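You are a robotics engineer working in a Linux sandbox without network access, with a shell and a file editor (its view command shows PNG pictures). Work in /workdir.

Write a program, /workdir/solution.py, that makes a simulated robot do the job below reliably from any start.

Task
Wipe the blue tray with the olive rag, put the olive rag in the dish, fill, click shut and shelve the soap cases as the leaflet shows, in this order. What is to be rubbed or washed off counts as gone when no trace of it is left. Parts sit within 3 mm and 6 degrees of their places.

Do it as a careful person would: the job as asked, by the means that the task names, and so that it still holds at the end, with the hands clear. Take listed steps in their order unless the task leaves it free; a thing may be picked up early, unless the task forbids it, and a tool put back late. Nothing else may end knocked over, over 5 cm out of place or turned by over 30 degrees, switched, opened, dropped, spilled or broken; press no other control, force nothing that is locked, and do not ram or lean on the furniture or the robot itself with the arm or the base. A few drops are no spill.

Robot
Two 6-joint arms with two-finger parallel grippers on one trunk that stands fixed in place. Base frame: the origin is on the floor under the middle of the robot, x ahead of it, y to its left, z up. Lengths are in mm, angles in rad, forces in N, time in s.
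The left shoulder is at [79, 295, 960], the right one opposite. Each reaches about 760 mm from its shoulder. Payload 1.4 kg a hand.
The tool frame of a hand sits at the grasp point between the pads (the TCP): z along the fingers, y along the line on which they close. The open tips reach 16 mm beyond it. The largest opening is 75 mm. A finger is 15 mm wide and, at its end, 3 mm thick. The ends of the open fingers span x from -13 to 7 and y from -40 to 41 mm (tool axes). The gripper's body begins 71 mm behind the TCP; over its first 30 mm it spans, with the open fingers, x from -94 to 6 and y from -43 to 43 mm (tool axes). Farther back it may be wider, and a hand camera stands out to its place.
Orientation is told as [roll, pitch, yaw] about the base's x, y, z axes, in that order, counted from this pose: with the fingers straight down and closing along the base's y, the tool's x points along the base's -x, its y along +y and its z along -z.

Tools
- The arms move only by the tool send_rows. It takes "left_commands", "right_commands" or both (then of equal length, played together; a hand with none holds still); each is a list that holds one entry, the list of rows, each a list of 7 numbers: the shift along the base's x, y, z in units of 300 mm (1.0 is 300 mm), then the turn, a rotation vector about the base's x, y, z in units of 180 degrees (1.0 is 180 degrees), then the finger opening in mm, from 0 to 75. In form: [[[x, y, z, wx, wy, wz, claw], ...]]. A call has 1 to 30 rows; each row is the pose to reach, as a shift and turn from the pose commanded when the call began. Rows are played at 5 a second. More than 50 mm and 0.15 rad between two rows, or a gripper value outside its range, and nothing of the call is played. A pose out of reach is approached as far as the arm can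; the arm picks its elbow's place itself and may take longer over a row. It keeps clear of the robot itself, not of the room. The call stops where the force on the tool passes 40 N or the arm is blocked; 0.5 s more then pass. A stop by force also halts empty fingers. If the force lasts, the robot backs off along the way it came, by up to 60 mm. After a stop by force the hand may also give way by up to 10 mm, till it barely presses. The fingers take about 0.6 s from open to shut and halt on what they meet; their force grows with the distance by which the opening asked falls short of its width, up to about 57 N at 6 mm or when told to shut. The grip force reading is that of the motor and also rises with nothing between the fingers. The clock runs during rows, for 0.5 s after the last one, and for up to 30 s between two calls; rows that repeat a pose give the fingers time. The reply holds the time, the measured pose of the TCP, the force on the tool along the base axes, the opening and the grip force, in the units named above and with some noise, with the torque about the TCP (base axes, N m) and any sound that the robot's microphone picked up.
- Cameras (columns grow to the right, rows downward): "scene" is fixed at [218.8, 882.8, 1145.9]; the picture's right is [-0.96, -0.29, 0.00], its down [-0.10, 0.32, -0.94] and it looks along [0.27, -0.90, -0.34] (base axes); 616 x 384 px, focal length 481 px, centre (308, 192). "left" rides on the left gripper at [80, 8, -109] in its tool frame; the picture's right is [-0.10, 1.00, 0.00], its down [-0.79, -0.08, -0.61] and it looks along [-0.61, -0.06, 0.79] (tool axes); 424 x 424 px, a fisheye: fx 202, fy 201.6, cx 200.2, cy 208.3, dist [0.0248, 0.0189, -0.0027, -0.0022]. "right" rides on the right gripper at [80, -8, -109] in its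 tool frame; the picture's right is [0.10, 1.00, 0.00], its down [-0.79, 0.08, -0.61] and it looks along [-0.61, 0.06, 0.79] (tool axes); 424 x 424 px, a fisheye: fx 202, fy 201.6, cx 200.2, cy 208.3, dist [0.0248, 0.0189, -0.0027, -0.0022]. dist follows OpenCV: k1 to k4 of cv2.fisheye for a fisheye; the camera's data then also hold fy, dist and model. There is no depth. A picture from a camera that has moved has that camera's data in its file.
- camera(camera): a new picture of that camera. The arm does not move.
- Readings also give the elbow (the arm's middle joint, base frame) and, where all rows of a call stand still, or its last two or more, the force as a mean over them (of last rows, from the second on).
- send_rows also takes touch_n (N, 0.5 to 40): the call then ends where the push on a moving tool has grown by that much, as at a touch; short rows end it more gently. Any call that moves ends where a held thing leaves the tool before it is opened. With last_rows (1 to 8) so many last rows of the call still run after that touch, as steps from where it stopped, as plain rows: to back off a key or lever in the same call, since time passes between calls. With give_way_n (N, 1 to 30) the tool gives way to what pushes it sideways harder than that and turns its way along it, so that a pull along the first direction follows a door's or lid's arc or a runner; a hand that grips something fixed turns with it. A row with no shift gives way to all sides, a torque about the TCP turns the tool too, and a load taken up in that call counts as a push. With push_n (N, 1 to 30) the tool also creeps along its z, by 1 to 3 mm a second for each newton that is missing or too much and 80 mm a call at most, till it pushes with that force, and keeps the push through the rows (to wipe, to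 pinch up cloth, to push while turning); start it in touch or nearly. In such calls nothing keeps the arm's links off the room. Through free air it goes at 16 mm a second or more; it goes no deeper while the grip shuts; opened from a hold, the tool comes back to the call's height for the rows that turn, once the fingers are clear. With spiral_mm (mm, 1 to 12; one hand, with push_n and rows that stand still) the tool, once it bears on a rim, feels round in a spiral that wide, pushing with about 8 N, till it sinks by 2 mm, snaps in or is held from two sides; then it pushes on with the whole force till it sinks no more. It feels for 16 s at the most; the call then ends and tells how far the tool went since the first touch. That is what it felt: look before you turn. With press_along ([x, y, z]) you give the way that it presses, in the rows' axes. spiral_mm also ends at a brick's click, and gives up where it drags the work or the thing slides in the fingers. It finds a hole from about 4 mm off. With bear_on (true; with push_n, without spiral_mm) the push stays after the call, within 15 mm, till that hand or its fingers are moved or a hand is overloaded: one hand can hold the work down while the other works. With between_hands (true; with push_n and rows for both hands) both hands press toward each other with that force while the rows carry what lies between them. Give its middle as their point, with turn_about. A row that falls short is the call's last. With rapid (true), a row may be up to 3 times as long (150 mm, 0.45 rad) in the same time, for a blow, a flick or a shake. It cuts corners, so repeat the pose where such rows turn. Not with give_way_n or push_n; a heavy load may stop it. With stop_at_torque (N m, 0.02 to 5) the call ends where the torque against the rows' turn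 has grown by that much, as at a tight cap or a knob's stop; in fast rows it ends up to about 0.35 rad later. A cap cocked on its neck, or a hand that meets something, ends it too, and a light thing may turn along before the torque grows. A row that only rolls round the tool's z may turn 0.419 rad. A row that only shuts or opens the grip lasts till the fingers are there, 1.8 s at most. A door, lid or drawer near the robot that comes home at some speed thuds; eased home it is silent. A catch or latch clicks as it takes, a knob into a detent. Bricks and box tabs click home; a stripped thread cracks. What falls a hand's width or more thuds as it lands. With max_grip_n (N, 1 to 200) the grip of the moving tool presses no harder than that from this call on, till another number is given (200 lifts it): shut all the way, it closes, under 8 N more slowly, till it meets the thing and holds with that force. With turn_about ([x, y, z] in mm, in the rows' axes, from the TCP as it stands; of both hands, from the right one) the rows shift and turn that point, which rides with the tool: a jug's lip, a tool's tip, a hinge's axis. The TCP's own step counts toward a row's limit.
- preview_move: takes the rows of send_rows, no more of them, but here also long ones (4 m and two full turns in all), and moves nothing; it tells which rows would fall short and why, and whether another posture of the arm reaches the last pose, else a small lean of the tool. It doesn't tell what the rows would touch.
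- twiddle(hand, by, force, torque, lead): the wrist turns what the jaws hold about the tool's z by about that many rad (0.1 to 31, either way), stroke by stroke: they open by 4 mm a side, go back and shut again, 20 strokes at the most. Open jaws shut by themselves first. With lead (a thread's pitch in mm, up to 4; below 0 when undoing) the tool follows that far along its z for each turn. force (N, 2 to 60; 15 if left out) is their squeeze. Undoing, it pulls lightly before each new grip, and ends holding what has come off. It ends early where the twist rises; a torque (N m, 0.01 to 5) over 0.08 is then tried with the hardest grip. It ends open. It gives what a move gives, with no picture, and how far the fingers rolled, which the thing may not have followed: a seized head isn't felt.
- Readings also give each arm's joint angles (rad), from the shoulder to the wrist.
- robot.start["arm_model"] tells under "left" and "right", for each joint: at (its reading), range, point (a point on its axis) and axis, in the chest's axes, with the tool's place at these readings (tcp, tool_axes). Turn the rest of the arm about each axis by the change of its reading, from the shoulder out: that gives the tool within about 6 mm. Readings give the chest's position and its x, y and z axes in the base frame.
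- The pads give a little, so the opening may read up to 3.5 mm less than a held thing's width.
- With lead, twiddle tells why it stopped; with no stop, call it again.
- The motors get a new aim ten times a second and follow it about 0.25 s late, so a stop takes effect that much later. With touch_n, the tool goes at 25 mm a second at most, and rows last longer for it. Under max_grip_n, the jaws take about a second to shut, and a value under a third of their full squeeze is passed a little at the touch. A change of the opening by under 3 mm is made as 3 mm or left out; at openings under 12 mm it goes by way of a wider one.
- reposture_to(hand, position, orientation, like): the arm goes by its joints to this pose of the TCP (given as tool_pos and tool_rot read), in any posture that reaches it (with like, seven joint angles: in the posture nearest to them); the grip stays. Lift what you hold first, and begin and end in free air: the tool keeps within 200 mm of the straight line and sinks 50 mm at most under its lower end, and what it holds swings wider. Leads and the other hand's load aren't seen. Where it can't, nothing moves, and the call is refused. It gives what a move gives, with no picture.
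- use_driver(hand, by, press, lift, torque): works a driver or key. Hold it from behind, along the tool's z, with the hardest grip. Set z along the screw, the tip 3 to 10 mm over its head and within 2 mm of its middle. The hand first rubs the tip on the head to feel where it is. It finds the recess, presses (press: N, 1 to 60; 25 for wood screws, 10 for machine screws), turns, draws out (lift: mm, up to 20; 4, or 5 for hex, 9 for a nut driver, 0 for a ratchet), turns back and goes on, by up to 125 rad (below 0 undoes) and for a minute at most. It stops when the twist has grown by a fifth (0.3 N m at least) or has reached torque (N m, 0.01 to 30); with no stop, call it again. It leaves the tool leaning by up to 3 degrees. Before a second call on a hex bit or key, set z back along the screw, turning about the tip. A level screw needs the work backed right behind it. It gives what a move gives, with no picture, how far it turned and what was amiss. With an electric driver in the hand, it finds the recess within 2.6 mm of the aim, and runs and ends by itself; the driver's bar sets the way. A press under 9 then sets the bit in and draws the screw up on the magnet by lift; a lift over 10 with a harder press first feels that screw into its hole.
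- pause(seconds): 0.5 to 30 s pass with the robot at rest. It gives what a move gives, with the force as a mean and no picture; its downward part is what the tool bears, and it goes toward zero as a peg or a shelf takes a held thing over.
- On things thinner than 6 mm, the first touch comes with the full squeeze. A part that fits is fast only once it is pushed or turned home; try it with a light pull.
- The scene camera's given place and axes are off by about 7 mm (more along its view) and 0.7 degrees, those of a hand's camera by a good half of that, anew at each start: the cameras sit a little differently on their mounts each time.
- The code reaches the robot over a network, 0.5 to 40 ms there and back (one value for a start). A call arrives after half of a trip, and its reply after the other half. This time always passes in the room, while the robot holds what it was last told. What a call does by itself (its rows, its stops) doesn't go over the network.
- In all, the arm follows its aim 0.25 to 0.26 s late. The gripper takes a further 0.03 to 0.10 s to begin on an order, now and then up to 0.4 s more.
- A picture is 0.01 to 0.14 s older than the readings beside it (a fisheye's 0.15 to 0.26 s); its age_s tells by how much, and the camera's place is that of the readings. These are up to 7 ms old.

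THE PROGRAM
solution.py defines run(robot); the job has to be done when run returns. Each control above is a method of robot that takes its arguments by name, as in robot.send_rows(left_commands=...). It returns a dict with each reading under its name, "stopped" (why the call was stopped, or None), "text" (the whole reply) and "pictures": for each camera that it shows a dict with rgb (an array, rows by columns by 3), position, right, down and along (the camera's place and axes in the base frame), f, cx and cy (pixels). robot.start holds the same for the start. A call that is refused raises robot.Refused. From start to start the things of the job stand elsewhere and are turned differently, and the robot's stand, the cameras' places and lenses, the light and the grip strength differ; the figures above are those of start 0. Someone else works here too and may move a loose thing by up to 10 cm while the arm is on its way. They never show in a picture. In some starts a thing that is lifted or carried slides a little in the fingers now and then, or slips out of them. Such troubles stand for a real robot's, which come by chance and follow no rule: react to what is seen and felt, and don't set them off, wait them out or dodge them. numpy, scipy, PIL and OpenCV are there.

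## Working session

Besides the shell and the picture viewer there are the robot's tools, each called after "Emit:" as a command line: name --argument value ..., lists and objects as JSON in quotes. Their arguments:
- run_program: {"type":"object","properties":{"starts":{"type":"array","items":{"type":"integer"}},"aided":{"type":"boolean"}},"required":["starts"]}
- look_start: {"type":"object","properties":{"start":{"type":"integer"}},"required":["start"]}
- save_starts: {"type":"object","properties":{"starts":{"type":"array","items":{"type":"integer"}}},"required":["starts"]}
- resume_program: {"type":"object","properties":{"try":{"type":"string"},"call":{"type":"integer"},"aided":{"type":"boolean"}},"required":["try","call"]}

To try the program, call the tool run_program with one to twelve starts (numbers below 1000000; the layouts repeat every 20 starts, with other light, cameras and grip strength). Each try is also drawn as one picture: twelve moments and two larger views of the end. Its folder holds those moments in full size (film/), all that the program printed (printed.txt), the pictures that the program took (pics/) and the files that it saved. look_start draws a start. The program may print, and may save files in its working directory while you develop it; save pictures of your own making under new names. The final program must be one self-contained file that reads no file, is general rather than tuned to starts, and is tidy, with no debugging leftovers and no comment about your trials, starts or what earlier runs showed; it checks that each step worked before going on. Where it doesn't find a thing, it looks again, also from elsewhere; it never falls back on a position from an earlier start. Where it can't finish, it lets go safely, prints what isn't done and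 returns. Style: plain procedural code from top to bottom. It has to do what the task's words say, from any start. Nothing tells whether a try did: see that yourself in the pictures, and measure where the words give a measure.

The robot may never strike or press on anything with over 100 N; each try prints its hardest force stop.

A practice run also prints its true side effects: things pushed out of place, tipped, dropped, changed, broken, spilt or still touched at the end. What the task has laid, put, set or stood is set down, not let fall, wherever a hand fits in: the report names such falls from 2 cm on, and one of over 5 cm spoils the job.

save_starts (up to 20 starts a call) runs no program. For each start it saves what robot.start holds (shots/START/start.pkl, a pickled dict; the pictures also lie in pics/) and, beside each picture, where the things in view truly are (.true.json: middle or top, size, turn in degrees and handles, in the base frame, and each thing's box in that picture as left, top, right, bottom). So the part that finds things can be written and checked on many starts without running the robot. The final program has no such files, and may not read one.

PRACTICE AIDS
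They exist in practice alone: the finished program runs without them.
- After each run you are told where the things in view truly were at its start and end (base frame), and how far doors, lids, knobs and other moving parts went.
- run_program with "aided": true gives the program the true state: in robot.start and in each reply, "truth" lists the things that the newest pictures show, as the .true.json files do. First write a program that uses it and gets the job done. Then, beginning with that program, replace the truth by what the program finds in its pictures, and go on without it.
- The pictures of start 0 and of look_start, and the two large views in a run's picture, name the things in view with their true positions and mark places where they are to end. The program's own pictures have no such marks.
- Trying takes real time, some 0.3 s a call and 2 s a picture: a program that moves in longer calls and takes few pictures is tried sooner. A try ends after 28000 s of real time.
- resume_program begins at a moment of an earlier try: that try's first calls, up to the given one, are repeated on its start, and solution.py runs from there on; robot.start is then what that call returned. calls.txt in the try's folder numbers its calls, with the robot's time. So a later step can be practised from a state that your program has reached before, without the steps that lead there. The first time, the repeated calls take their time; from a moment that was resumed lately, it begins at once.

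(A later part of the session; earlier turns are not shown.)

```bash
cd /workdir; ls; ls runs; cat runs/005_start5/trace.txt | head -150; ls runs/005_start5
```

```text
__pycache__
dev
pics
runs
shots
solution.py
src
start0
view
002_start8
003_start0
004_start1
004_start13
004_start2
004_start5
004_start6
004_start8
005_start5
4 look left 
4 look left shelf:0.95 greent:1.00 pinktr:0.73 dish:0.93
7 look left shelf:1.00 greent:0.86 pinktr:1.00 dish:1.00
7 look left shelf:1.00 greent:1.00 pinktr:1.00 bluetr:0.92 dish:1.00
10 look left shelf:0.99 greent:0.98 pinktr:1.00 bluetr:1.00 dish:1.00
10 look left shelf:0.99 greent:0.98 pinktr:1.00 bluetr:0.98 lid1:1.00 dish:1.00
13 look left greent:0.96 pinktr:0.69 dish:0.76 bluetr:1.00
17 look right shelf:1.00 lid1:1.00 bluetr:0.88 pinktr:0.71
17 look right shelf:1.00 lid1:1.00 lid2:1.00 whites:0.75 bluetr:0.86 purple:0.77 pinktr:0.77
20 look right shelf:1.00 lid1:1.00 bluetr:1.00 pinktr:0.98 purple:0.74 greent:0.67
23 look right shelf:1.00 lid1:1.00 bluetr:0.99 pinktr:0.97 greent:0.79 purple:0.61
26 look right shelf:0.94 lid1:1.00 lid2:1.00 whites:0.73 bluetr:0.75 pinktr:0.77
27     shelf [583.4 -80.6 740.    0.   -0.   -6.9]  
27     dish [687.7 279.1 740.    0.    0.   70. ]  ('err', array([-1.3,  5.1]), np.float64(89.0))
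27     blue tray [462.3 -74.7 740.   -0.    0.  -37.1]  ('err', array([-5.7,  3.3]), np.float64(-0.1))
27     white soap [ 475.1 -490.5  740.     0.    -0.    -8.1]  ('err', array([ -33.9, -182.5]), np.float64(-5.1))
27     lid 1 [ 386.5 -178.9  740.    -0.     0.   -26.1]  ('err', array([-7.5,  3.1]), np.float64(-0.1))
27     pink tray [468.7  33.7 740.   -0.    0.    2.8]  ('err', array([-5.3,  3.7]), np.float64(-0.2))
27     lid 2 [ 474.  -396.9  740.     0.     0.    -2.2]  ('err', array([-9. ,  2.1]), np.float64(-1.2))
27     green tray [424.2 179.8 740.   -0.    0.   20.2]  ('err', array([-4.8,  4.8]), np.float64(-0.8))
27     purple soap [ 668.8 -376.4  740.     0.     0.    22.4]  ('err', array([-8.2, -1.4]), np.float64(-0.6))
30 servo [ 0.3  1.  -0.1  0.1 -0.1 -0.1] True 1 [-0.5 -0.1 -0.2 -0.4  0.  -0.1]
31 look right shelf:0.91 lid1:1.00 bluetr:0.95 pinktr:0.89 greent:0.63 dish:1.00 purple:0.62
31   jump [-1.7  0.2 -0.9 -0.2  0.2  0.2]
33 servo [ 0.3  0.7 -0.3  0.1 -0.   0.2] True 0 [ 0.3  0.7 -0.3  0.1 -0.   0.2]
34 look right shelf:0.98 lid1:0.98 bluetr:0.93 pinktr:0.82 greent:0.71
34   jump [-0.1  1.1  1.1 -0.  -0.2  0.4]
37 servo [ 1.2 -0.1 -0.1  0.  -0.1 -0.1] True 1 [-0.9 -0.2 -0.3  0.   0.5 -0. ]
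38 look right shelf:0.95 lid1:0.97 bluetr:0.90 pinktr:0.62 greent:0.64
38   jump [ 0.4 -0.  -1.5 -0.1  0.  -0. ]
40 servo [-0.2  0.6 -1.4 -0.2  0.1 -0.1] True 0 [-0.2  0.6 -1.4 -0.2  0.1 -0.1]
41 look right shelf:0.95 lid1:1.00 bluetr:0.95 pinktr:0.85 greent:0.69 purple:0.90
41   jump [ 0.4 -0.4  0.6  0.  -0.  -0. ]
43 servo [ 0.7 -0.3  0.3 -0.1 -0.2  0.1] True 0 [ 0.7 -0.3  0.3 -0.1 -0.2  0.1]
44 look right shelf:0.97 lid1:1.00 bluetr:0.92 pinktr:0.75 greent:0.67 purple:0.83
44   jump [-0.8  1.3  0.3  0.  -0.1  0.2]
46 servo [-0.2 -0.   0.6 -0.  -0.1  0. ] True 0 [-0.2 -0.   0.6 -0.  -0.1  0. ]
47 look right shelf:0.90 lid1:1.00 bluetr:0.91 pinktr:0.77 greent:0.72
47   jump [ 0.3  0.1 -0.4  0.   0.  -0. ]
49 servo [ 0.3  0.6 -0.4  0.1 -0.   0. ] True 0 [ 0.3  0.6 -0.4  0.1 -0.   0. ]
50 look right shelf:0.99 bluetr:1.00 pinktr:0.86 greent:0.76
50   jump [ 0.8 -0.4  0.6 -0.  -0.  -0.1]
52 servo [ 0.2  0.6 -0.1  0.  -0.1 -0.1] True 0 [ 0.2  0.6 -0.1  0.  -0.1 -0.1]
53 look right shelf:0.96 lid1:1.00 bluetr:0.94 pinktr:0.90 greent:0.76
53   jump [-0.6  0.5  0.1 -0.2  0.   0.1]
55 servo [ 0.1 -0.1 -0.   0.1 -0.3 -0. ] True 0 [ 0.1 -0.1 -0.   0.1 -0.3 -0. ]
56 look right shelf:0.94 bluetr:0.95 pinktr:0.85 greent:0.71
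56   jump [-0.5  0.9 -0.3  0.1  0.   0.1]
59 servo [-0.2  1.5 -0.6  0.1 -0.1  0.1] True 1 [-0.7  0.1 -0.8  0.   0.1 -0.1]
60 look right shelf:0.86 lid1:1.00 bluetr:0.97 pinktr:0.89 greent:0.63 purple:0.00
60   jump [ 0.6 -1.1 -0.1 -0.2 -0.  -0.2]
60     shelf [583.3 -80.7 740.   -0.   -0.   -6.9]  
60     dish [687.3 278.7 740.    0.    0.   70.1]  ('err', array([-1.7,  4.7]), np.float64(89.1))
60     blue tray [462.  -75.1 740.    0.    0.  -37.4]  ('err', array([-6. ,  2.9]), np.float64(-0.4))
60     white soap [ 474.9 -490.5  740.     0.    -0.    -8.1]  ('err', array([ -34.1, -182.5]), np.float64(-5.1))
60     lid 1 [ 386.1 -179.   740.     0.     0.   -26.1]  ('err', array([-7.9,  3. ]), np.float64(-0.1))
60     pink tray [468.6  33.4 740.    0.    0.    2.4]  ('err', array([-5.4,  3.4]), np.float64(-0.6))
60     lid 2 [ 473.8 -396.9  740.     0.     0.    -2.2]  ('err', array([-9.2,  2.1]), np.float64(-1.2))
60     green tray [424.5 180.2 740.   -0.    0.   20.6]  ('err', array([-4.5,  5.2]), np.float64(-0.4))
60     purple soap [ 667.2 -374.   740.     0.     0.    17.9]  ('err', array([-9.8,  1. ]), np.float64(-5.1))
60 cpu 10.171181368
calls.txt
film
film.png
log.pkl
ov0004.jpg
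ov0007.jpg
ov0010.jpg
ov0013.jpg
ov0017.jpg
ov0020.jpg
ov0023.jpg
ov0026.jpg
ov0031.jpg
ov0034.jpg
ov0038.jpg
ov0041.jpg
ov0044.jpg
ov0047.jpg
ov0050.jpg
ov0053.jpg
ov0056.jpg
ov0060.jpg
pics
printed.txt
solution.py
states.pkl
trace.txt
```

```bash
cd /workdir; cat src/a_base.py src/b_arm.py
```

```text
"""Wipe the blue tray, put the rag in the dish, then fill, click shut and shelve the soap cases.

Poses are 4 x 4 matrices (mm, base frame). A thing's frame lies in the middle of its
underside, with x along its length. One Kalman filter, fed with the outlines that the hand
cameras see, keeps the poses of all things and the errors of both arms' readings.
"""
from types import SimpleNamespace

import cv2
import numpy as np
from scipy.spatial.transform import Rotation

TABLE = 740.0
SIDE = {"left": 1, "right": -1}
DEG = np.pi / 180

job = SimpleNamespace(robot=None, arms={}, things={}, cov=None)


class Trouble(Exception):
    """A step that could not be done."""


# ---------------------------------------------------------------- geometry

def pose(shift=(0, 0, 0), turn=(0, 0, 0)):
    matrix = np.eye(4)
    matrix[:3, :3] = cv2.Rodrigues(np.array(turn, float))[0]
    matrix[:3, 3] = shift
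    return matrix


def from_twist(twist):
    return pose(twist[:3], twist[3:])


def inverse(matrix):
    return np.linalg.inv(matrix)


def difference(goal, start):
    """Shift and turn from start to goal, along the base axes."""
    turn = Rotation.from_matrix(goal[:3, :3] @ start[:3, :3].T).as_rotvec()
    return np.r_[goal[:3, 3] - start[:3, 3], turn]


def displaced(start, change):
    """The pose that differs from start by this shift and turn along the base axes."""
    result = pose(turn=change[3:]) @ start
    result[:3, 3] = start[:3, 3] + change[:3]
    return result


def adjoint(matrix):
    result = np.kron(np.eye(2), matrix[:3, :3])
    result[:3, 3:] = np.cross(matrix[:3, 3], matrix[:3, :3], axis=0)
    return result


def carry(matrix, points):
    return np.asarray(points, float) @ matrix[:3, :3].T + matrix[:3, 3]


def raised(matrix, height):
    return pose((0, 0, height)) @ matrix


def flat(x, y, yaw, z=TABLE):
    return pose((x, y, z), (0, 0, yaw))


def yaw_of(matrix):
    return np.arctan2(matrix[1, 0], matrix[0, 0])


def tilt_of(matrix):
    return np.arccos(np.clip(matrix[2, 2], -1, 1))


def half_turn(angle):
    """The angle, modulo half a turn, that is nearest to zero."""
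    return (angle + np.pi / 2) % np.pi - np.pi / 2


def tool_pose(position, yaw, tilt=0.0, roll=0.0):
    """Fingers down, then tilted so that they point forward along the heading yaw."""
    return (pose(position, (0, 0, yaw)) @ pose(turn=(roll, 0, 0))
            @ pose(turn=(0, np.pi - tilt, 0)))


# ---------------------------------------------------------------- arms

JOINTS = [0, 1, 3, 4, 5, 6]
MID_ANGLES = np.array([0.3, 0.8, 1.2, 0.8, 1.57, 0.0])
# Errors of an arm's readings: joint zeros, joint scales, its seat, and a local remainder.
LOCAL_SPREAD = np.array([1.0, 1.0, 1.0, 0.004, 0.004, 0.004])
ARM_SPREAD = np.r_[np.array([0.9, 1.5, 1.8, 2.5, 1.3, 1.9]) * DEG, [0.015] * 6,
                   [3.0] * 3, [0.012] * 3, LOCAL_SPREAD]
JOINT_DRAG = np.array([0.0035, 0.010, 0.008, 0.006, 0.0065, 0.005])
TURN_ARM = np.array([1, 1, 1, 200, 200, 200])


def chain(arm, angles):
    """Tool pose at these joint angles, and each joint's twist about the base origin."""
    link, twists = arm.chest, []
    for point, axis, angle in zip(arm.points, arm.axes, angles - arm.rest):
        direction = link[:3, :3] @ axis
        twists.append(np.r_[np.cross(carry(link, point), direction), direction])
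        step = pose(turn=axis * angle)
        step[:3, 3] = point - step[:3, :3] @ point
        link = link @ step
    return link @ arm.tool, np.array(twists).T


def jacobian(arm, angles):
    tool, twists = chain(arm, angles)
    return tool, adjoint(pose(-tool[:3, 3])) @ twists


def solve_angles(arm, goal, angles=None):
    """Joint angles for a tool pose, and by how much they miss it."""
    angles = MID_ANGLES if angles is None else angles
    for _ in range(30):
        tool, slopes = jacobian(arm, angles)
        miss = difference(goal, tool) * TURN_ARM
        if np.linalg.norm(miss) < 0.02:
            break
        slopes = slopes * TURN_ARM[:, None]
        step = np.linalg.solve(slopes.T @ slopes + 60 * np.eye(6), slopes.T @ miss)
        angles = np.clip(angles + step * min(1, 0.4 / (np.abs(step).max() + 1e-9)), *arm.limits)
    return angles, np.linalg.norm(miss)


def correction(arm, angles):
    """What takes a read tool pose to the true one, and the twists that its errors cause."""
    error, offset = arm.error, angles - MID_ANGLES
    bent, twists = chain(arm, angles + error[:6] + error[6:12] * offset)
    seat = arm.shoulder @ from_twist(error[12:18]) @ inverse(arm.shoulder)
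    fix = seat @ bent @ from_twist(error[18:]) @ inverse(chain(arm, angles)[0])
    return fix, np.hstack([twists, twists * offset, adjoint(arm.shoulder), adjoint(bent)])


def tool_now(hand):
    arm = job.arms[hand]
    return correction(arm, arm.angles)[0] @ arm.read


def as_read(arm, goal):
    """The reading, and the joint angles, at which the tool truly is at the goal."""
    read, angles = goal, arm.angles
    for _ in range(3):
        angles = solve_angles(arm, read, angles)[0]
        read = inverse(correction(arm, angles)[0]) @ goal
    return read, angles


def in_reach(hand, goal):
    """Whether the arm gets to this pose with its elbow bent and no joint at its end."""
    arm = job.arms[hand]
    angles, miss = solve_angles(arm, goal)
    margin = np.minimum(angles - arm.limits[0], arm.limits[1] - angles).min()
    return miss < 1 and margin > 0.1 and angles[2] > 0.6


def take_readings(reply):
    for hand, arm in job.arms.items():
        read = pose(reply[hand + "_tool_pos"]) @ pose(turn=(0, np.pi, 0))
        read[:3, :3] = Rotation.from_euler("xyz", reply[hand + "_tool_rot"]).as_matrix() @ read[:3, :3]
        if arm.read is not None:
            fade_local_error(arm, np.linalg.norm(difference(read, arm.read) * TURN_ARM))
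        arm.read = read
        arm.angles = np.array(reply[hand + "_joint angles"])[JOINTS]
        arm.gap = reply[hand + "_finger_gap"]
        arm.force = np.array(reply[hand + "_contact_force"])
    return reply


def fade_local_error(arm, travel):
    """The local remainder of an arm's error is forgotten as the arm moves on."""
    keep, rows = np.exp(-travel / 300), arm.rows[18:]
    arm.error[18:] *= keep
    job.cov[rows] *= keep
    job.cov[:, rows] *= keep
    job.cov[rows, rows] += (1 - keep ** 2) * LOCAL_SPREAD ** 2


def set_up_arms(start):
    chest = pose(start["chest position"])
    chest[:3, :3] = np.array(start["chest axes"]).T
    for number, hand in enumerate(SIDE):
        model = start["arm_model"][hand]
        tool = pose(model["tcp"])
        tool[:3, :3] = Rotation.from_matrix(np.array(model["tool_axes"]).T).as_matrix()
        axes, points = np.array(model["axis"])[JOINTS], np.array(model["point"])[JOINTS]
        job.arms[hand] = SimpleNamespace(
            chest=chest, tool=tool, points=points, axes=axes / np.linalg.norm(axes, axis=1)[:, None],
            rest=np.array(model["at"])[JOINTS], limits=np.array(model["range"])[JOINTS].T,
            shoulder=pose(carry(chest, points[0])), error=np.zeros(24), rows=24 * number + np.arange(24),
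            read=None, mount=np.eye(4), gain=None)
    take_readings(start)
    for arm in job.arms.values():
        arm.command, arm.opening = arm.read, min(arm.gap, 75.0)
        at_work = correction(arm, MID_ANGLES)[1]
        tip = (adjoint(pose(-chain(arm, MID_ANGLES)[0][:3, 3])) @ at_work)[:3]
        information = np.diag(ARM_SPREAD ** -2.0) + tip.T @ tip / 6 ** 2
        job.cov[np.ix_(arm.rows, arm.rows)] = np.linalg.inv(information)


def play(hand, commands, opening=None, **options):
    """Send commanded poses as rows, in as many calls as it takes; gives the last reply."""
    arm = job.arms[hand]
    if opening is not None:
        arm.opening = float(np.clip(opening, 0, 75))
    poses, last = [], arm.command
    for command in commands:
        change = difference(command, last)
        count = int(max(np.linalg.norm(change[:3]) / 48, np.linalg.norm(change[3:]) / 0.14)) + 1
        poses += [displaced(last, change * (step + 1) / count) for step in range(count)]
        last = command
    for first in range(0, len(poses), 30):
        batch = poses[first:first + 30]
        rows = [[*(difference(command, arm.command) / ([300] * 3 + [np.pi] * 3)).tolist(), arm.opening]
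                for command in batch]
        reply = take_readings(job.robot.send_rows(**{hand + "_commands": [rows]}, **options))
        arm.command = arm.read if reply["stopped"] else batch[-1]
        if reply["stopped"]:
            break
    return reply


def move(hand, goal, opening=None, step=35.0, **options):
    """Go straight to a true tool pose, leading each joint by the drag of its friction."""
    arm = job.arms[hand]
    change = difference(as_read(arm, goal)[0], arm.read)
    length = max(np.linalg.norm(change[:3]), 300 * np.linalg.norm(change[3:]))
    count = int(length / step) + 2
    commands, angles = [], solve_angles(arm, arm.read, arm.angles)[0]
    for share in np.sin(np.linspace(0, np.pi / 2, count + 1)[1:]) ** 1.5:
        read = displaced(arm.read, change * share)
        before, angles = angles, solve_angles(arm, read, angles)[0]
        lead = JOINT_DRAG * np.tanh((angles - before) * count / 0.006)
        commands.append(displaced(read, jacobian(arm, angles)[1] @ lead))
    return play(hand, commands + commands[-1:], opening, **options)


def settle(hand, goal, tolerance=0.8, upright=1.5, tries=8):
    """Work the joints through their friction till the tool is at a true pose."""
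    arm = job.arms[hand]
    read = as_read(arm, goal)[0]
    weights = np.array([1, 1, tolerance / upright, 45, 45, 45]) / tolerance
    boost = np.zeros(6)
    for _ in range(tries):
        miss = difference(read, arm.read) * weights
        if np.linalg.norm(miss) < 1.3:
            return True
        slopes = jacobian(arm, arm.angles)[1]
        wanted = fewest_joints(slopes * weights[:, None], miss)
        boost = np.where(boost * wanted > 0, boost, 0)
        before = arm.read
        command = displaced(before, slopes @ (wanted + JOINT_DRAG * np.sign(wanted) + boost))
        play(hand, [command] * 2)
        moved = np.linalg.lstsq(slopes * TURN_ARM[:, None], difference(arm.read, before) * TURN_ARM)[0]
        boost += np.sign(wanted) * 0.3 * JOINT_DRAG * (moved * np.sign(wanted) < 0.4 * np.abs(wanted))
    return np.linalg.norm(difference(read, arm.read) * weights) < 1.3


def fewest_joints(slopes, miss):
    """Joint steps that make up for a miss; joints whose slip would do more harm stay put."""
    slip = (np.linalg.norm(slopes, axis=0) * 0.2 * JOINT_DRAG) ** 2
    best = (np.inf, None)
    for pattern in range(1, 64):
        used = (pattern >> np.arange(6)) & 1 > 0
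        steps = np.zeros(6)
        steps[used] = np.linalg.lstsq(slopes[:, used], miss)[0]
        cost = np.sum((slopes @ steps - miss) ** 2) + slip[used].sum() + np.sum((steps / 0.04) ** 2)
        if cost < best[0]:
            best = (cost, steps)
    return best[1]


def set_fingers(hand, opening, **options):
    arm = job.arms[hand]
    play(hand, [arm.command] * 3, opening, **options)
    return arm.gap
```

```bash
cd /workdir; cat src/c_see.py
```

```text
# ---------------------------------------------------------------- shapes

def ring(half_length, half_width, radius, z):
    arc = np.linspace(0, np.pi / 2, 7)
    corner = np.c_[half_length - radius * (1 - np.cos(arc)), half_width - radius * (1 - np.sin(arc)),
                   np.full(7, z)]
    return np.vstack([corner, corner[::-1] * [-1, 1, 1], corner * [-1, -1, 1], corner[::-1] * [1, -1, 1]])


def solid(half_length, half_width, radius, profile):
    """Corners of a rounded box; its profile lists (inset, height)."""
    return np.vstack([ring(half_length - inset, half_width - inset, max(radius - inset, 1), z)
                      for inset, z in profile])


def fillet(width, height, z):
    return [(width * (1 - np.cos(a)), z - height * (1 - np.sin(a))) for a in np.linspace(0, np.pi / 2, 5)]


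def part(points, colour, lowest=-1.0, noise=0.3, line=False):
    return SimpleNamespace(points=points, colour=colour, lowest=lowest, noise=noise, line=line)


SOAP_FOR = {"blue": "white", "pink": "yellow", "green": "purple"}
SHELF_TOP = 35.3
SHELF_PLACE = {"blue": 105.2, "pink": 0.0, "green": -105.2}
LID_SEAT = 9.0
TRAY = solid(44.1, 28.1, 17.2, fillet(6, -6, 0) + [(0, 8.4), (2.75, 14.5)])
SOAP = solid(32.1, 19.2, 13.6, fillet(4.1, -6.3, 0) + fillet(4.1, 6.3, 20.4))
LID = solid(44.0, 28.1, 17.2, [(0, 0)] + fillet(5.9, 6.7, 23.6))
EMBLEM = np.array([(18.1 * np.cos(a), 11.9 * np.sin(a), 23.4) for a in np.arange(32) * np.pi / 16])
DISH = solid(100, 85, 30, [(4, 0), (0, 28)])
SHELF_PLATE = solid(60, 170, 2, [(0, SHELF_TOP - 6), (0, SHELF_TOP)])
# Edges of the two open fingers as the left camera sees them (tool frame); the right is their mirror.
FINGERS = (np.array([[9.9, -59.8, -64.8], [10.8, -59.1, -56.3], [9.3, -43.5, -14.3], [8.2, -39.4, 13.5],
                     [6.4, -37.7, 15.9], [-3.9, -37.5, 15.3], [-18.6, -37.4, -2.2], [-43.5, -37.5, -39.4]]),
           np.array([[-37.8, 37.6, -34.2], [-16.7, 37.5, 0.4], [-3.6, 37.4, 15.1], [6.4, 37.7, 15.9],
                     [9.1, 39.2, 12.0], [9.6, 43.6, -15.0], [10.2, 52.8, -38.5], [10.9, 57.8, -52.7],
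                     [9.5, 59.0, -66.3]]))
CONTRAST = {"blue": (-1, 0, 1), "pink": (1, -1, 0), "green": (-1, 1, 0),
            "yellow": (0.5, 0.5, -1), "purple": (0.3, -1, 0.7)}
# Ranges of hue (degrees), saturation and value, where the table's grey has the value 100.
COLOURS = {"blue": (200, 240, 0.3, 1, 50, 400), "pink": (318, 358, 0.3, 1, 60, 400),
           "green": (120, 165, 0.36, 1, 40, 400), "yellow": (32, 58, 0.4, 1, 112, 400),
           "purple": (255, 300, 0.17, 1, 70, 400), "white": (0, 360, 0, 0.22, 148, 400),
           "olive": (35, 80, 0.24, 1, 25, 112)}
RESTING = np.array([0.25, 0.25, 0.01, 0.0002, 0.0002, 0.002])
NUDGED = np.array([4, 4, 0.01, 0.0002, 0.0002, 0.08])


def set_up_things():
    shapes = {"shelf": ("shelf", None, SHELF_PLATE, [
        part(ring(46.9, 32.5, 10.8, SHELF_TOP) + [0, y, 0], colour, line=True)
        for colour, y in SHELF_PLACE.items()]),
        "dish": ("dish", "white", DISH, [part(DISH, "white", lowest=20, noise=1.5)])}
    for number, (colour, soap) in enumerate(SOAP_FOR.items()):
        shapes[colour + " tray"] = ("tray", colour, TRAY, [part(TRAY, colour)])
        shapes[soap + " soap"] = ("soap", soap, SOAP, [part(SOAP, soap, lowest=9 if soap == "white" else -1)])
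        shapes[f"lid {number + 1}"] = ("lid", "yellow", LID, [part(LID, "white", lowest=9),
                                                              part(EMBLEM, "yellow", noise=0.5)])
    for number, (name, (kind, colour, hull, parts)) in enumerate(shapes.items()):
        job.things[name] = SimpleNamespace(name=name, kind=kind, colour=colour, hull=hull, parts=parts,
                                           pose=None, hand=None, rows=48 + 6 * number + np.arange(6))
    job.cov = np.eye(48 + 6 * len(shapes))


def where(thing):
    return tool_now(thing.hand) @ thing.pose if thing.hand else thing.pose


def assume(thing, place, spread, hand=None):
    """Start a thing's estimate afresh, on the table or (with hand) in that tool's frame."""
    thing.pose, thing.hand = place, hand
    job.cov[thing.rows] = job.cov[:, thing.rows] = 0
    loosen(thing, spread)


def loosen(thing, spread):
    job.cov[thing.rows, thing.rows] += np.square(spread)


def known_things():
    return [thing for thing in job.things.values() if thing.pose is not None]


# ---------------------------------------------------------------- pictures

def project(view, points):
    """Pixels of points given in the frame of a fisheye camera."""
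    radius = np.hypot(points[..., 0], points[..., 1]) + 1e-9
    angle = np.arctan2(radius, points[..., 2])
    scale = angle * np.polyval([*view.lens["dist"][::-1], 1], angle ** 2) / radius
    return (points[..., :2] * scale[..., None] * [view.lens["f"], view.lens["fy"]]
            + [view.lens["cx"], view.lens["cy"]])


def camera_now(view):
    arm = job.arms[view.hand]
    return correction(arm, view.angles)[0] @ view.read @ arm.mount


def take_view(hand, picture=None):
    """A picture in colours relative to the table's, with what the gripper leaves free of it."""
    arm = job.arms[hand]
    if picture is None:
        picture = job.robot.camera(camera=hand)["pictures"][hand]
    read = pose(picture["position"])
    read[:3, :3] = Rotation.from_matrix(np.c_[picture["right"], picture["down"], picture["along"]]).as_matrix()
    view = SimpleNamespace(hand=hand, lens=picture, read=read, angles=arm.angles, gap=arm.gap,
                           in_tool=inverse(arm.read) @ read, rgb=np.float32(picture["rgb"]))
    rows, columns = np.indices(view.rgb.shape[:2])
    view.free = np.uint8((np.hypot(columns - picture["cx"], rows - picture["cy"]) < 218)
                         & ((rows < 275) | (np.abs(columns - picture["cx"]) > 140)))
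    view.free[[0, -1]] = view.free[:, [0, -1]] = 0
    for finger in finger_edges(view):
        pixels = project(view, carry(inverse(view.in_tool @ arm.mount), finger))
        pixels = np.vstack([pixels, pixels[[-1, 0]] * [1, 0] + [0, 300]])
        cv2.fillPoly(view.free, [np.int32(np.round(pixels))], 0)
    if arm.gain is None:
        top, valid = from_above(view, TABLE, (360, 700, -500, 500), 8)
        arm.gain = np.float32(100 / np.median(top[valid], axis=0))
    view.rgb *= arm.gain
    view.contrast = {colour: view.rgb @ np.float32(weights) for colour, weights in CONTRAST.items()}
    view.contrast["white"] = view.rgb.min(axis=2)
    return view


def finger_edges(view):
    closed = (75 - view.gap) / 2
    return [(finger + [0, way * closed, 0]) * [1, SIDE[view.hand], 1] for finger, way in zip(FINGERS, (1, -1))]


def sample(image, pixels, method=cv2.INTER_LINEAR):
    pixels = np.float32(pixels)
    return cv2.remap(image, pixels[..., 0], pixels[..., 1], method, borderMode=cv2.BORDER_REPLICATE)


def from_above(view, z, box, size):
    """The picture laid on a level plane: rows run along x, columns along y, size mm each."""
    x, y = np.mgrid[box[0]:box[1]:size, box[2]:box[3]:size]
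    return laid_on(view, np.stack([x, y, np.full(x.shape, z)], axis=-1))


def laid_on(view, points):
    """Colours at a grid of points, and which of them the camera sees well."""
    camera = camera_now(view)
    pixels = project(view, carry(inverse(camera), points))
    steep = camera[2, 3] - points[..., 2] > 0.3 * np.linalg.norm(points - camera[:3, 3], axis=-1)
    return sample(view.rgb, pixels), (sample(view.free, pixels, cv2.INTER_NEAREST) > 0) & steep


def has_colour(rgb, colour):
    hsv = cv2.cvtColor(np.float32(rgb), cv2.COLOR_RGB2HSV)
    return np.all((hsv >= COLOURS[colour][::2]) & (hsv <= COLOURS[colour][1::2]), axis=-1)


def along_edges(view, starts, ends, spacing=2.5):
    """Evenly spread points on edges in the camera's frame, their pixels and the normals there."""
    lengths = np.linalg.norm(project(view, ends) - project(view, starts), axis=1) + 1e-9
    passed = np.r_[0, np.cumsum(lengths)]
    stops = np.arange(0.5, max(passed[-1] / spacing, 1)) * min(spacing, passed[-1])
    edge = np.searchsorted(passed, stops) - 1
    points = starts[edge] + (ends - starts)[edge] * ((stops - passed[edge]) / lengths[edge])[:, None]
    pixels = project(view, points)
    tangents = project(view, points + 0.01 * (ends - starts)[edge]) - pixels
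    normals = tangents[:, ::-1] * [1, -1] / (np.linalg.norm(tangents, axis=1)[:, None] + 1e-12)
    return points, pixels, normals


def silhouette(view, corners):
    """Outline of a convex body whose corners are given in the camera's frame."""
    middle = corners.mean(axis=0) / np.linalg.norm(corners.mean(axis=0))
    across = np.cross([0, 1, 0.01], middle)
    plane = corners @ np.c_[across, np.cross(middle, across)] / np.maximum(corners @ middle, 1)[:, None]
    hull = cv2.convexHull(np.float32(1000 * plane), returnPoints=False)[:, 0]
    return along_edges(view, corners[hull], corners[np.roll(hull, -1)])


def edge_response(image, pixels, normals, reach, line=False):
    """How strongly the image falls off (or, for a line, peaks) at half-pixel steps along normals."""
    offsets = np.arange(-reach - 3, reach + 3.1, 0.5)
    spots = pixels[:, None] + normals[:, None] * offsets[:, None]
    aside = (normals[:, ::-1] * [1, -1])[:, None]
    values = sum(sample(image, spots + way * aside, cv2.INTER_CUBIC) for way in (-1, 0, 1)) / 3
    values = (values[:, :-2] + values[:, 1:-1] + values[:, 2:]) / 3
    if line:
        return values[:, 5:-5] - (values[:, :-10] + values[:, 10:]) / 2
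    return (values[:, 4:-6] - values[:, 6:-4])


def nearest_edges(response, expected, width):
    """Offsets (pixels) and strengths of the response's peaks near the expected offsets."""
    offsets = (np.arange(response.shape[1]) - response.shape[1] // 2)[1:-1] / 2
    left, middle, right = response[:, :-2], response[:, 1:-1], response[:, 2:]
    nearness = np.exp(-0.5 * ((offsets - np.reshape(expected, (-1, 1))) / width) ** 2)
    peaks = np.where((middle >= left) & (middle >= right), middle, 0)
    best = np.arange(len(response)), np.argmax(peaks * nearness, axis=1)
    bend = np.minimum(left[best] - 2 * middle[best] + right[best], -1e-6)
    return offsets[best[1]] + np.clip(0.25 * (left[best] - right[best]) / bend, -0.3, 0.3), peaks[best]


def best_shift(response, normals, reach):
    """Offsets along the normals for the shift of a whole outline that meets the most edges."""
    shifts = np.mgrid[-reach:reach + 0.1, -reach:reach + 0.1].reshape(2, -1).T
    shifts = shifts[np.linalg.norm(shifts, axis=1) <= reach]
    steps = np.int32(np.round(2 * shifts @ normals.T)) + response.shape[1] // 2
    broad = cv2.dilate(np.float32(np.sqrt(np.clip(response, 0, 40))), np.ones((1, 3)))
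    scores = broad[np.arange(len(normals)), steps].sum(axis=1)
    return normals @ shifts[np.argmax(scores * (1 - 0.15 * np.sum(shifts ** 2, axis=1) / reach ** 2))]


def misfit(view, points, targets, normals):
    """Distances of points (camera frame) from their edges, and how a twist changes them."""
    pixels = project(view, points)
    slopes = np.stack([np.sum((project(view, points + 0.01 * axis) - pixels) * normals, axis=1) / 0.01
                       for axis in np.eye(3)], axis=1)
    return np.sum((pixels - targets) * normals, axis=1), np.hstack([slopes, np.cross(points, slopes)])


def find_mount(views):
    """How a hand camera sits on its mount, from where it sees the fingers."""
    arm, twist = job.arms[views[0].hand], np.zeros(6)
    prior = np.diag(np.array([3.5] * 3 + [0.005] * 3) ** -2.0)
    for reach in (14, 10, 6, 3, 2, 2, 2):
        information, pull = prior.copy(), prior @ twist
        for view in views:
            edges = [carry(inverse(view.in_tool @ from_twist(twist)), finger) for finger in finger_edges(view)]
            points, pixels, normals = along_edges(view, np.vstack([edge[:-1] for edge in edges]),
                                                  np.vstack([edge[1:] for edge in edges]))
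            normals *= SIDE[view.hand]
            darkness = -np.minimum(view.rgb.max(axis=2), 110 if reach > 2 else 255)
            response = edge_response(darkness, pixels, normals, reach + 1)
            expected = best_shift(response, normals, reach) if reach == 14 else 0
            offsets, strengths = nearest_edges(response, expected, max(reach / 3, 1.5))
            slopes = -misfit(view, points, pixels, normals)[1]
            weights = (strengths > 5) / (1 + (offsets / (0.3 * reach)) ** 2) / (0.3 * reach) ** 2
            information += slopes.T @ (slopes * weights[:, None])
            pull -= slopes.T @ (weights * offsets)
        twist -= np.linalg.solve(information, pull)
    arm.mount = from_twist(twist)


# ---------------------------------------------------------------- filter

def relative_motion(view, things):
    """For each thing its pose in the camera's frame, and the twist there per error of the state."""
    to_camera = inverse(camera_now(view))
    tools, slopes = {}, {}
    for hand, arm in job.arms.items():
        fix, twists = correction(arm, arm.angles)
        tools[hand] = fix @ arm.read
        slopes[hand] = np.zeros((6, len(job.cov)))
        slopes[hand][:, arm.rows] = adjoint(to_camera) @ twists
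    result = {}
    for thing in things:
        seen = to_camera @ (tools[thing.hand] @ thing.pose if thing.hand else thing.pose)
        motion = slopes[thing.hand] - slopes[view.hand] if thing.hand else -slopes[view.hand]
        motion[:, thing.rows] = adjoint(seen)
        result[thing.name] = seen, motion
    return result


def measure(view, things, search):
    """Edges near the expected outlines of these things, as far as nearer things leave them free."""
    others = [thing for thing in known_things() if thing.name not in [each.name for each in things]]
    placed = relative_motion(view, things + others)
    middles = {thing.name: carry(placed[thing.name][0], thing.hull.mean(axis=0)) for thing in things + others}
    free, found = view.free & ~has_colour(cv2.blur(view.rgb, (5, 5)), "olive"), []
    level = {thing.name: round((where(thing)[2, 3] - TABLE) / 4) + (thing.kind == "shelf") * 6
             for thing in things + others}
    for thing in sorted(things + others, key=lambda each: (-level[each.name], np.linalg.norm(middles[each.name]))):
        (seen, motion), distance = placed[thing.name], np.linalg.norm(middles[thing.name])
        if middles[thing.name][2] < 0.2 * distance or distance > 520:
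            continue
        clear = cv2.erode(free, np.ones((5, 5)))
        for piece in thing.parts if thing.name in [each.name for each in things] else []:
            points, pixels, normals = silhouette(view, carry(seen, piece.points))
            own = carry(inverse(seen), points)
            usable = (sample(clear, pixels[None], cv2.INTER_NEAREST)[0] > 0) & (own[:, 2] > piece.lowest)
            if usable.sum() < 8:
                continue
            points, pixels, normals, own = points[usable], pixels[usable], normals[usable], own[usable]
            reach, expected = 2, 0
            if search:
                slopes = misfit(view, points, pixels, normals)[1] @ motion
                reach = int(np.clip(3 * np.sqrt(np.sum(slopes @ job.cov * slopes, axis=1).mean()), 4, 18))
            response = edge_response(view.contrast[piece.colour], pixels, normals, reach + 2, piece.line)
            if search:
                expected = best_shift(response, normals, reach)
            offsets, strengths = nearest_edges(response, expected, 2.0 if search else 1.5)
            noise = np.hypot(0.25, piece.noise * view.lens["f"] / distance)
            found.append(SimpleNamespace(thing=thing, own=own, targets=pixels + offsets[:, None] * normals,
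                                         normals=normals, sharp=strengths > 5, noise=noise, piece=piece))
        cv2.fillPoly(free, [np.int32(np.round(silhouette(view, carry(seen, thing.hull))[1]))], 0)
    return found


def snapshot():
    return ({hand: arm.error.copy() for hand, arm in job.arms.items()},
            {thing.name: thing.pose for thing in known_things()}, job.cov.copy())


def restore(saved, change=None):
    """Put the state back to a snapshot, plus a change."""
    change = np.zeros(len(job.cov)) if change is None else change
    for hand, error in saved[0].items():
        job.arms[hand].error = error + change[job.arms[hand].rows]
    for name, place in saved[1].items():
        job.things[name].pose = place @ from_twist(change[job.things[name].rows])
    job.cov = saved[2].copy()


def fit(view, things):
    """Iterated Kalman update; gives for each thing in view the share of its outline that fits."""
    saved, change = snapshot(), np.zeros(len(job.cov))
    prior, shares = np.linalg.inv(job.cov), {}
    for slack in (6, 2, 1, 1):
        edges = measure(view, things, search=slack == 6)
        for _ in range(2):
            placed = relative_motion(view, things)
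            information, pull, shares = prior.copy(), prior @ change, {}
            for edge in edges:
                seen, motion = placed[edge.thing.name]
                errors, slopes = misfit(view, carry(seen, edge.own), edge.targets, edge.normals)
                weights = edge.sharp / (1 + (errors / (1.5 * edge.noise * slack)) ** 2) ** (1 + (slack == 1))
                weights *= min(0.5, 25 / len(errors)) / (edge.noise ** 2 * slack)
                information += motion.T @ (slopes.T @ (slopes * weights[:, None])) @ motion
                pull += motion.T @ (slopes.T @ (weights * errors))
                shares.setdefault(edge.thing.name, []).extend(edge.sharp & (np.abs(errors) < 2.2 * edge.noise))
            change -= np.linalg.solve(information, pull)
            restore(saved, change)
    covariance = np.linalg.inv(information)
    job.cov = (covariance + covariance.T) / 2
    return {name: np.mean(fits) for name, fits in shares.items() if len(fits) >= 16}


def update(view):
    """Feed a picture to the filter. Things that are not where expected are left out."""
    things = known_things()
    for thing in things:
        loosen(thing, RESTING * (0.2 if thing.kind == "shelf" else 1))
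    saved = snapshot()
    view.shares = fit(view, things)
    poor = [name for name, share in view.shares.items() if share < 0.6]
    if poor:
        restore(saved)
        for name in poor:
            loosen(job.things[name], NUDGED)
        view.shares = fit(view, things)
        poor = [name for name, share in view.shares.items() if share < 0.55]
    if poor:
        restore(saved)
        view.shares = {**fit(view, [thing for thing in things if thing.name not in poor]), **dict.fromkeys(poor, 0)}
    return view


def look(hand):
    return update(take_view(hand))


def sees(view, thing):
    return view.shares.get(thing.name, 0) >= 0.55


# ---------------------------------------------------------------- finding things

SEARCH_BOX = (240, 900, -640, 640)
# For each kind: the height at which to seek its colour, and the least and most area (mm2).
BLOB = {"tray": (9, 2800, 8500), "soap": (13, 1500, 4800), "lid": (24, 300, 1150),
        "dish": (16, 14000, 50000), "rag": (5, 2500, 45000)}


def blobs(view, colour, kind):
    """Patches of a colour on the table, as (x, y, yaw of the long side, outline), largest first."""
    height, least, most = BLOB[kind]
    top, valid = from_above(view, TABLE + height, SEARCH_BOX, 2)
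    mask = cv2.morphologyEx(np.uint8(has_colour(top, colour) & valid), cv2.MORPH_CLOSE, np.ones((2, 2)))
    mask = cv2.morphologyEx(mask, cv2.MORPH_OPEN, np.ones((3, 3)))
    result = []
    for contour in sorted(cv2.findContours(mask, cv2.RETR_EXTERNAL, cv2.CHAIN_APPROX_NONE)[0],
                          key=cv2.contourArea, reverse=True):
        outline = np.float32(2 * contour[:, 0, ::-1] + SEARCH_BOX[::2] - 2)
        if least < cv2.contourArea(cv2.convexHull(outline)) < most:
            (x, y), (length, width), angle = cv2.minAreaRect(outline)
            result.append((x, y, half_turn((angle + 90 * (width > length)) * DEG), outline))
    return result


def shelf_guesses(view):
    """The pose at which the shelf's three outlines best match lines of their colours."""
    box = (420, 800, -340, 340)
    top, valid = from_above(view, TABLE + SHELF_TOP, box, 2)
    lines = {}
    for colour in SHELF_PLACE:
        contrast = top @ np.float32(CONTRAST[colour])
        peak = cv2.morphologyEx(cv2.blur(contrast, (2, 2)), cv2.MORPH_TOPHAT, np.ones((7, 7)))
        lines[colour] = cv2.dilate(np.float32(np.clip(peak, 0, 14) * valid), np.ones((2, 2)))
    best = (0, None)
    for yaw in np.arange(-30, 31, 2) * DEG:
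        score = 0
        for piece in job.things["shelf"].parts:
            kernel = np.zeros((121, 161), np.float32)
            outline = carry(flat(0, 0, yaw), piece.points)[:, 1::-1] / 2 + [80, 60]
            cv2.polylines(kernel, [np.int32(np.round(outline))], True, 1)
            score = score + cv2.filter2D(lines[piece.colour], -1, kernel / kernel.sum(),
                                         borderType=cv2.BORDER_CONSTANT)
        row, column = np.unravel_index(np.argmax(score), score.shape)
        if score[row, column] > best[0]:
            best = (score[row, column], (box[0] + 2 * row - 2, box[2] + 2 * column - 2, yaw))
    return [best[1]] if best[0] > 18 else []


def find(view, thing):
    """Seek a thing anywhere on the table in this picture; keeps the old estimate if it fails."""
    guesses = shelf_guesses(view) if thing.kind == "shelf" else blobs(view, thing.colour, thing.kind)
    taken = [where(other)[:2, 3] for other in known_things() if other is not thing and other.kind != "shelf"]
    guesses = [guess for guess in guesses if all(np.linalg.norm(spot - guess[:2]) > 30 for spot in taken)]
    if thing.pose is not None:
        guesses.sort(key=lambda guess: np.linalg.norm(where(thing)[:2, 3] - guess[:2]))
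    saved, hand, was = snapshot(), thing.hand, thing.pose
    for x, y, yaw, *_ in guesses:
        for turn in (0, 20 * DEG, -20 * DEG):
            assume(thing, flat(x, y, yaw + turn), NUDGED * [1.5, 1.5, 1, 1, 1, 2])
            share = fit(view, [thing]).get(thing.name, 0)
            place = thing.pose
            restore(saved)
            thing.pose, thing.hand = was, hand
            if share > 0.7:
                assume(thing, flat(*place[:2, 3], half_turn(yaw_of(place))), NUDGED)
                return True
    return False


def survey_view(hand, wanted):
    """Take a picture and seek in it those of the wanted things that are not where expected."""
    view = look(hand)
    lost = [thing for thing in wanted if thing.pose is None or view.shares.get(thing.name) == 0]
    if [thing for thing in lost if find(view, thing)]:
        update(view)
    return view
```

```bash
cd /workdir; cat src/d_start.py dev/hook.py dev/x1.py dev/mk.sh dev/sheet.py
```

```text
# ---------------------------------------------------------------- getting started

def park_pose(hand):
    return tool_pose((300, 380 * SIDE[hand], 950), 0)


def viewpoint(hand, x, y, z, tilt):
    shoulder = job.arms[hand].shoulder
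    return tool_pose((x, y, z), 0.6 * np.arctan2(y - shoulder[1, 3], x - shoulder[0, 3]), tilt)


def survey():
    """Look the table over with both hand cameras, which also measures the arms' errors."""
    move("right", park_pose("right"), 75)
    for hand, side in SIDE.items():
        views = [take_view(hand, job.robot.start["pictures"][hand])] if hand == "left" else []
        for y, x, z, tilt in ((290, 500, 950, 20), (130, 500, 930, 25), (60, 440, 870, 15), (300, 400, 900, 5)):
            move(hand, viewpoint(hand, x, side * y, z, tilt * DEG), 75)
            views.append(take_view(hand))
            find_mount(views[-3:])
            survey_view(hand, job.things.values())
        move(hand, park_pose(hand))




# ================================================================ dev hook
import pickle as _pk, time as _tm, traceback as _tb
np.set_printoptions(precision=1, suppress=True, linewidth=170)
_LOG = []
_F = []
def say(*a):
    if not _F: _F.append(open("trace.txt", "w"))
    print(len(_LOG) - 1, *a, file=_F[0], flush=True)
_TRUTH = {}
def _note_truth(r):
    if r.get("truth"): _TRUTH["now"] = r["truth"]
class _Rob:
    def __init__(s, r): s.r = r; s.start = r.start; s.Refused = r.Refused; _LOG.append(("start", None, r.start)); _note_truth(r.start)
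    def __getattr__(s, n):
        def f(**k):
            r = getattr(s.r, n)(**k); _LOG.append((n, k, r)); _note_truth(r)
            if n != "camera":
                extra = [l for l in r["text"].split("\n") if not l.startswith(("time_s", "left_", "right_", "chest", "left joints", "right joints"))]
                if r.get("stopped") or extra: say("   REPLY", n, r.get("stopped"), extra)
            return r
        return f
def truth_of(thing):
    n = {"soap": thing.name.replace(" soap", " guest soap"), "lid": "patterned lid", "dish": "enamel dish"}.get(thing.kind, thing.name)
    c = [t for t in _TRUTH.get("now", []) if t["name"] == n and "centre" in t]
    return min(c, key=lambda t: np.linalg.norm(where(thing)[:2, 3] - t["centre"][:2])) if c else None
def show(T): return np.r_[T[:3, 3], np.degrees(Rotation.from_matrix(T[:3, :3]).as_euler("xyz"))]
def overlay(view, tag=""):
    s = 2; im = cv2.resize(view.lens["rgb"][..., ::-1], None, fx=s, fy=s, interpolation=cv2.INTER_CUBIC)
    ts = known_things(); pl = relative_motion(view, ts)
    for e in measure(view, ts, False):
        u = project(view, carry(pl[e.thing.name][0], e.own))
        for a, b, ok in zip(u, e.targets, e.sharp):
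            cv2.circle(im, tuple(np.int32(np.round((a + .5) * s - .5))), 1, (0, 255, 255) if ok and np.linalg.norm(a - b) < 2.2 * e.noise else (0, 0, 255), -1)
    cv2.putText(im, tag, (5, 20), 0, .6, (0, 255, 255), 1, cv2.LINE_AA)
    return im
_STATES = []
_update = update
def update(view):
    _update(view)
    _STATES.append((len(_LOG) - 1, view.hand, camera_now(view), tool_now(view.hand), {t.name: (where(t), t.hand) for t in known_things()}, dict(view.shares), job.arms[view.hand].mount))
    say("look", view.hand, " ".join(f"{n.replace(' ', '')[:6]}:{s:.2f}" for n, s in view.shares.items()))
    cv2.imwrite(f"ov{len(_LOG) - 1:04d}.jpg", overlay(view, f"{len(_LOG) - 1} {view.hand}"))
    return view
def report():
    for t in known_things():
        q = truth_of(t); T = where(t)
        say("   ", t.name, show(T), t.hand or "", ("err", T[:2, 3] - q["centre"][:2], round(np.degrees(half_turn(yaw_of(T) - np.radians(q["yaw"] + 90))), 1)) if q else "")
_run = run
def run(robot):
    t0 = _tm.process_time()
    try: _run(_Rob(robot))
    except Exception: say(_tb.format_exc()); print(_tb.format_exc()[-600:])
    finally:
        say("cpu", _tm.process_time() - t0)
        _pk.dump(_LOG, open("log.pkl", "wb")); _pk.dump(_STATES, open("states.pkl", "wb"))
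def run(robot):
    job.robot = robot
    set_up_things(); set_up_arms(robot.start)
    survey(); report()
    rng = np.random.default_rng(1)
    for k in range(10):
        goal = tool_pose((420 + rng.uniform(-30, 60), -50 + rng.uniform(-50, 50), 830), rng.uniform(0, 0.7), rng.uniform(0.3, .6))
        move("right", raised(goal, 50)); move("right", goal, step=12)
        e0 = difference(goal, tool_now("right")) * [1, 1, 1, 57, 57, 57]; n = len(_LOG)
        ok = settle("right", goal)
        say("servo", e0, ok, len(_LOG) - n, difference(goal, tool_now("right")) * [1, 1, 1, 57, 57, 57])
        a = tool_now("right"); look("right"); say("  jump", difference(tool_now("right"), a) * [1, 1, 1, 57, 57, 57])
    report()
#!/bin/bash
cd /workdir/src; cat a_base.py b_arm.py c_see.py "$@" ../dev/hook.py > ../solution.py; python3 -m py_compile ../solution.py
import sys,cv2,numpy as np
def sheet(files,cols,scale=1.0,out='/workdir/view/s.png',labels=None,interp=cv2.INTER_CUBIC):
    ims=[cv2.imread(f) if isinstance(f,str) else f for f in files]
    ims=[cv2.resize(i,None,fx=scale,fy=scale,interpolation=interp if scale>1 else cv2.INTER_AREA) for i in ims]
    h=max(i.shape[0] for i in ims);w=max(i.shape[1] for i in ims)
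    rows=(len(ims)+cols-1)//cols
    S=np.zeros((rows*h,cols*w,3),np.uint8)
    for k,i in enumerate(ims):
        i=i.copy()
        if labels: cv2.putText(i,str(labels[k]),(4,16),0,0.5,(0,255,255),1,cv2.LINE_AA)
        S[k//cols*h:k//cols*h+i.shape[0],k%cols*w:k%cols*w+i.shape[1]]=i
    cv2.imwrite(out,S)
```

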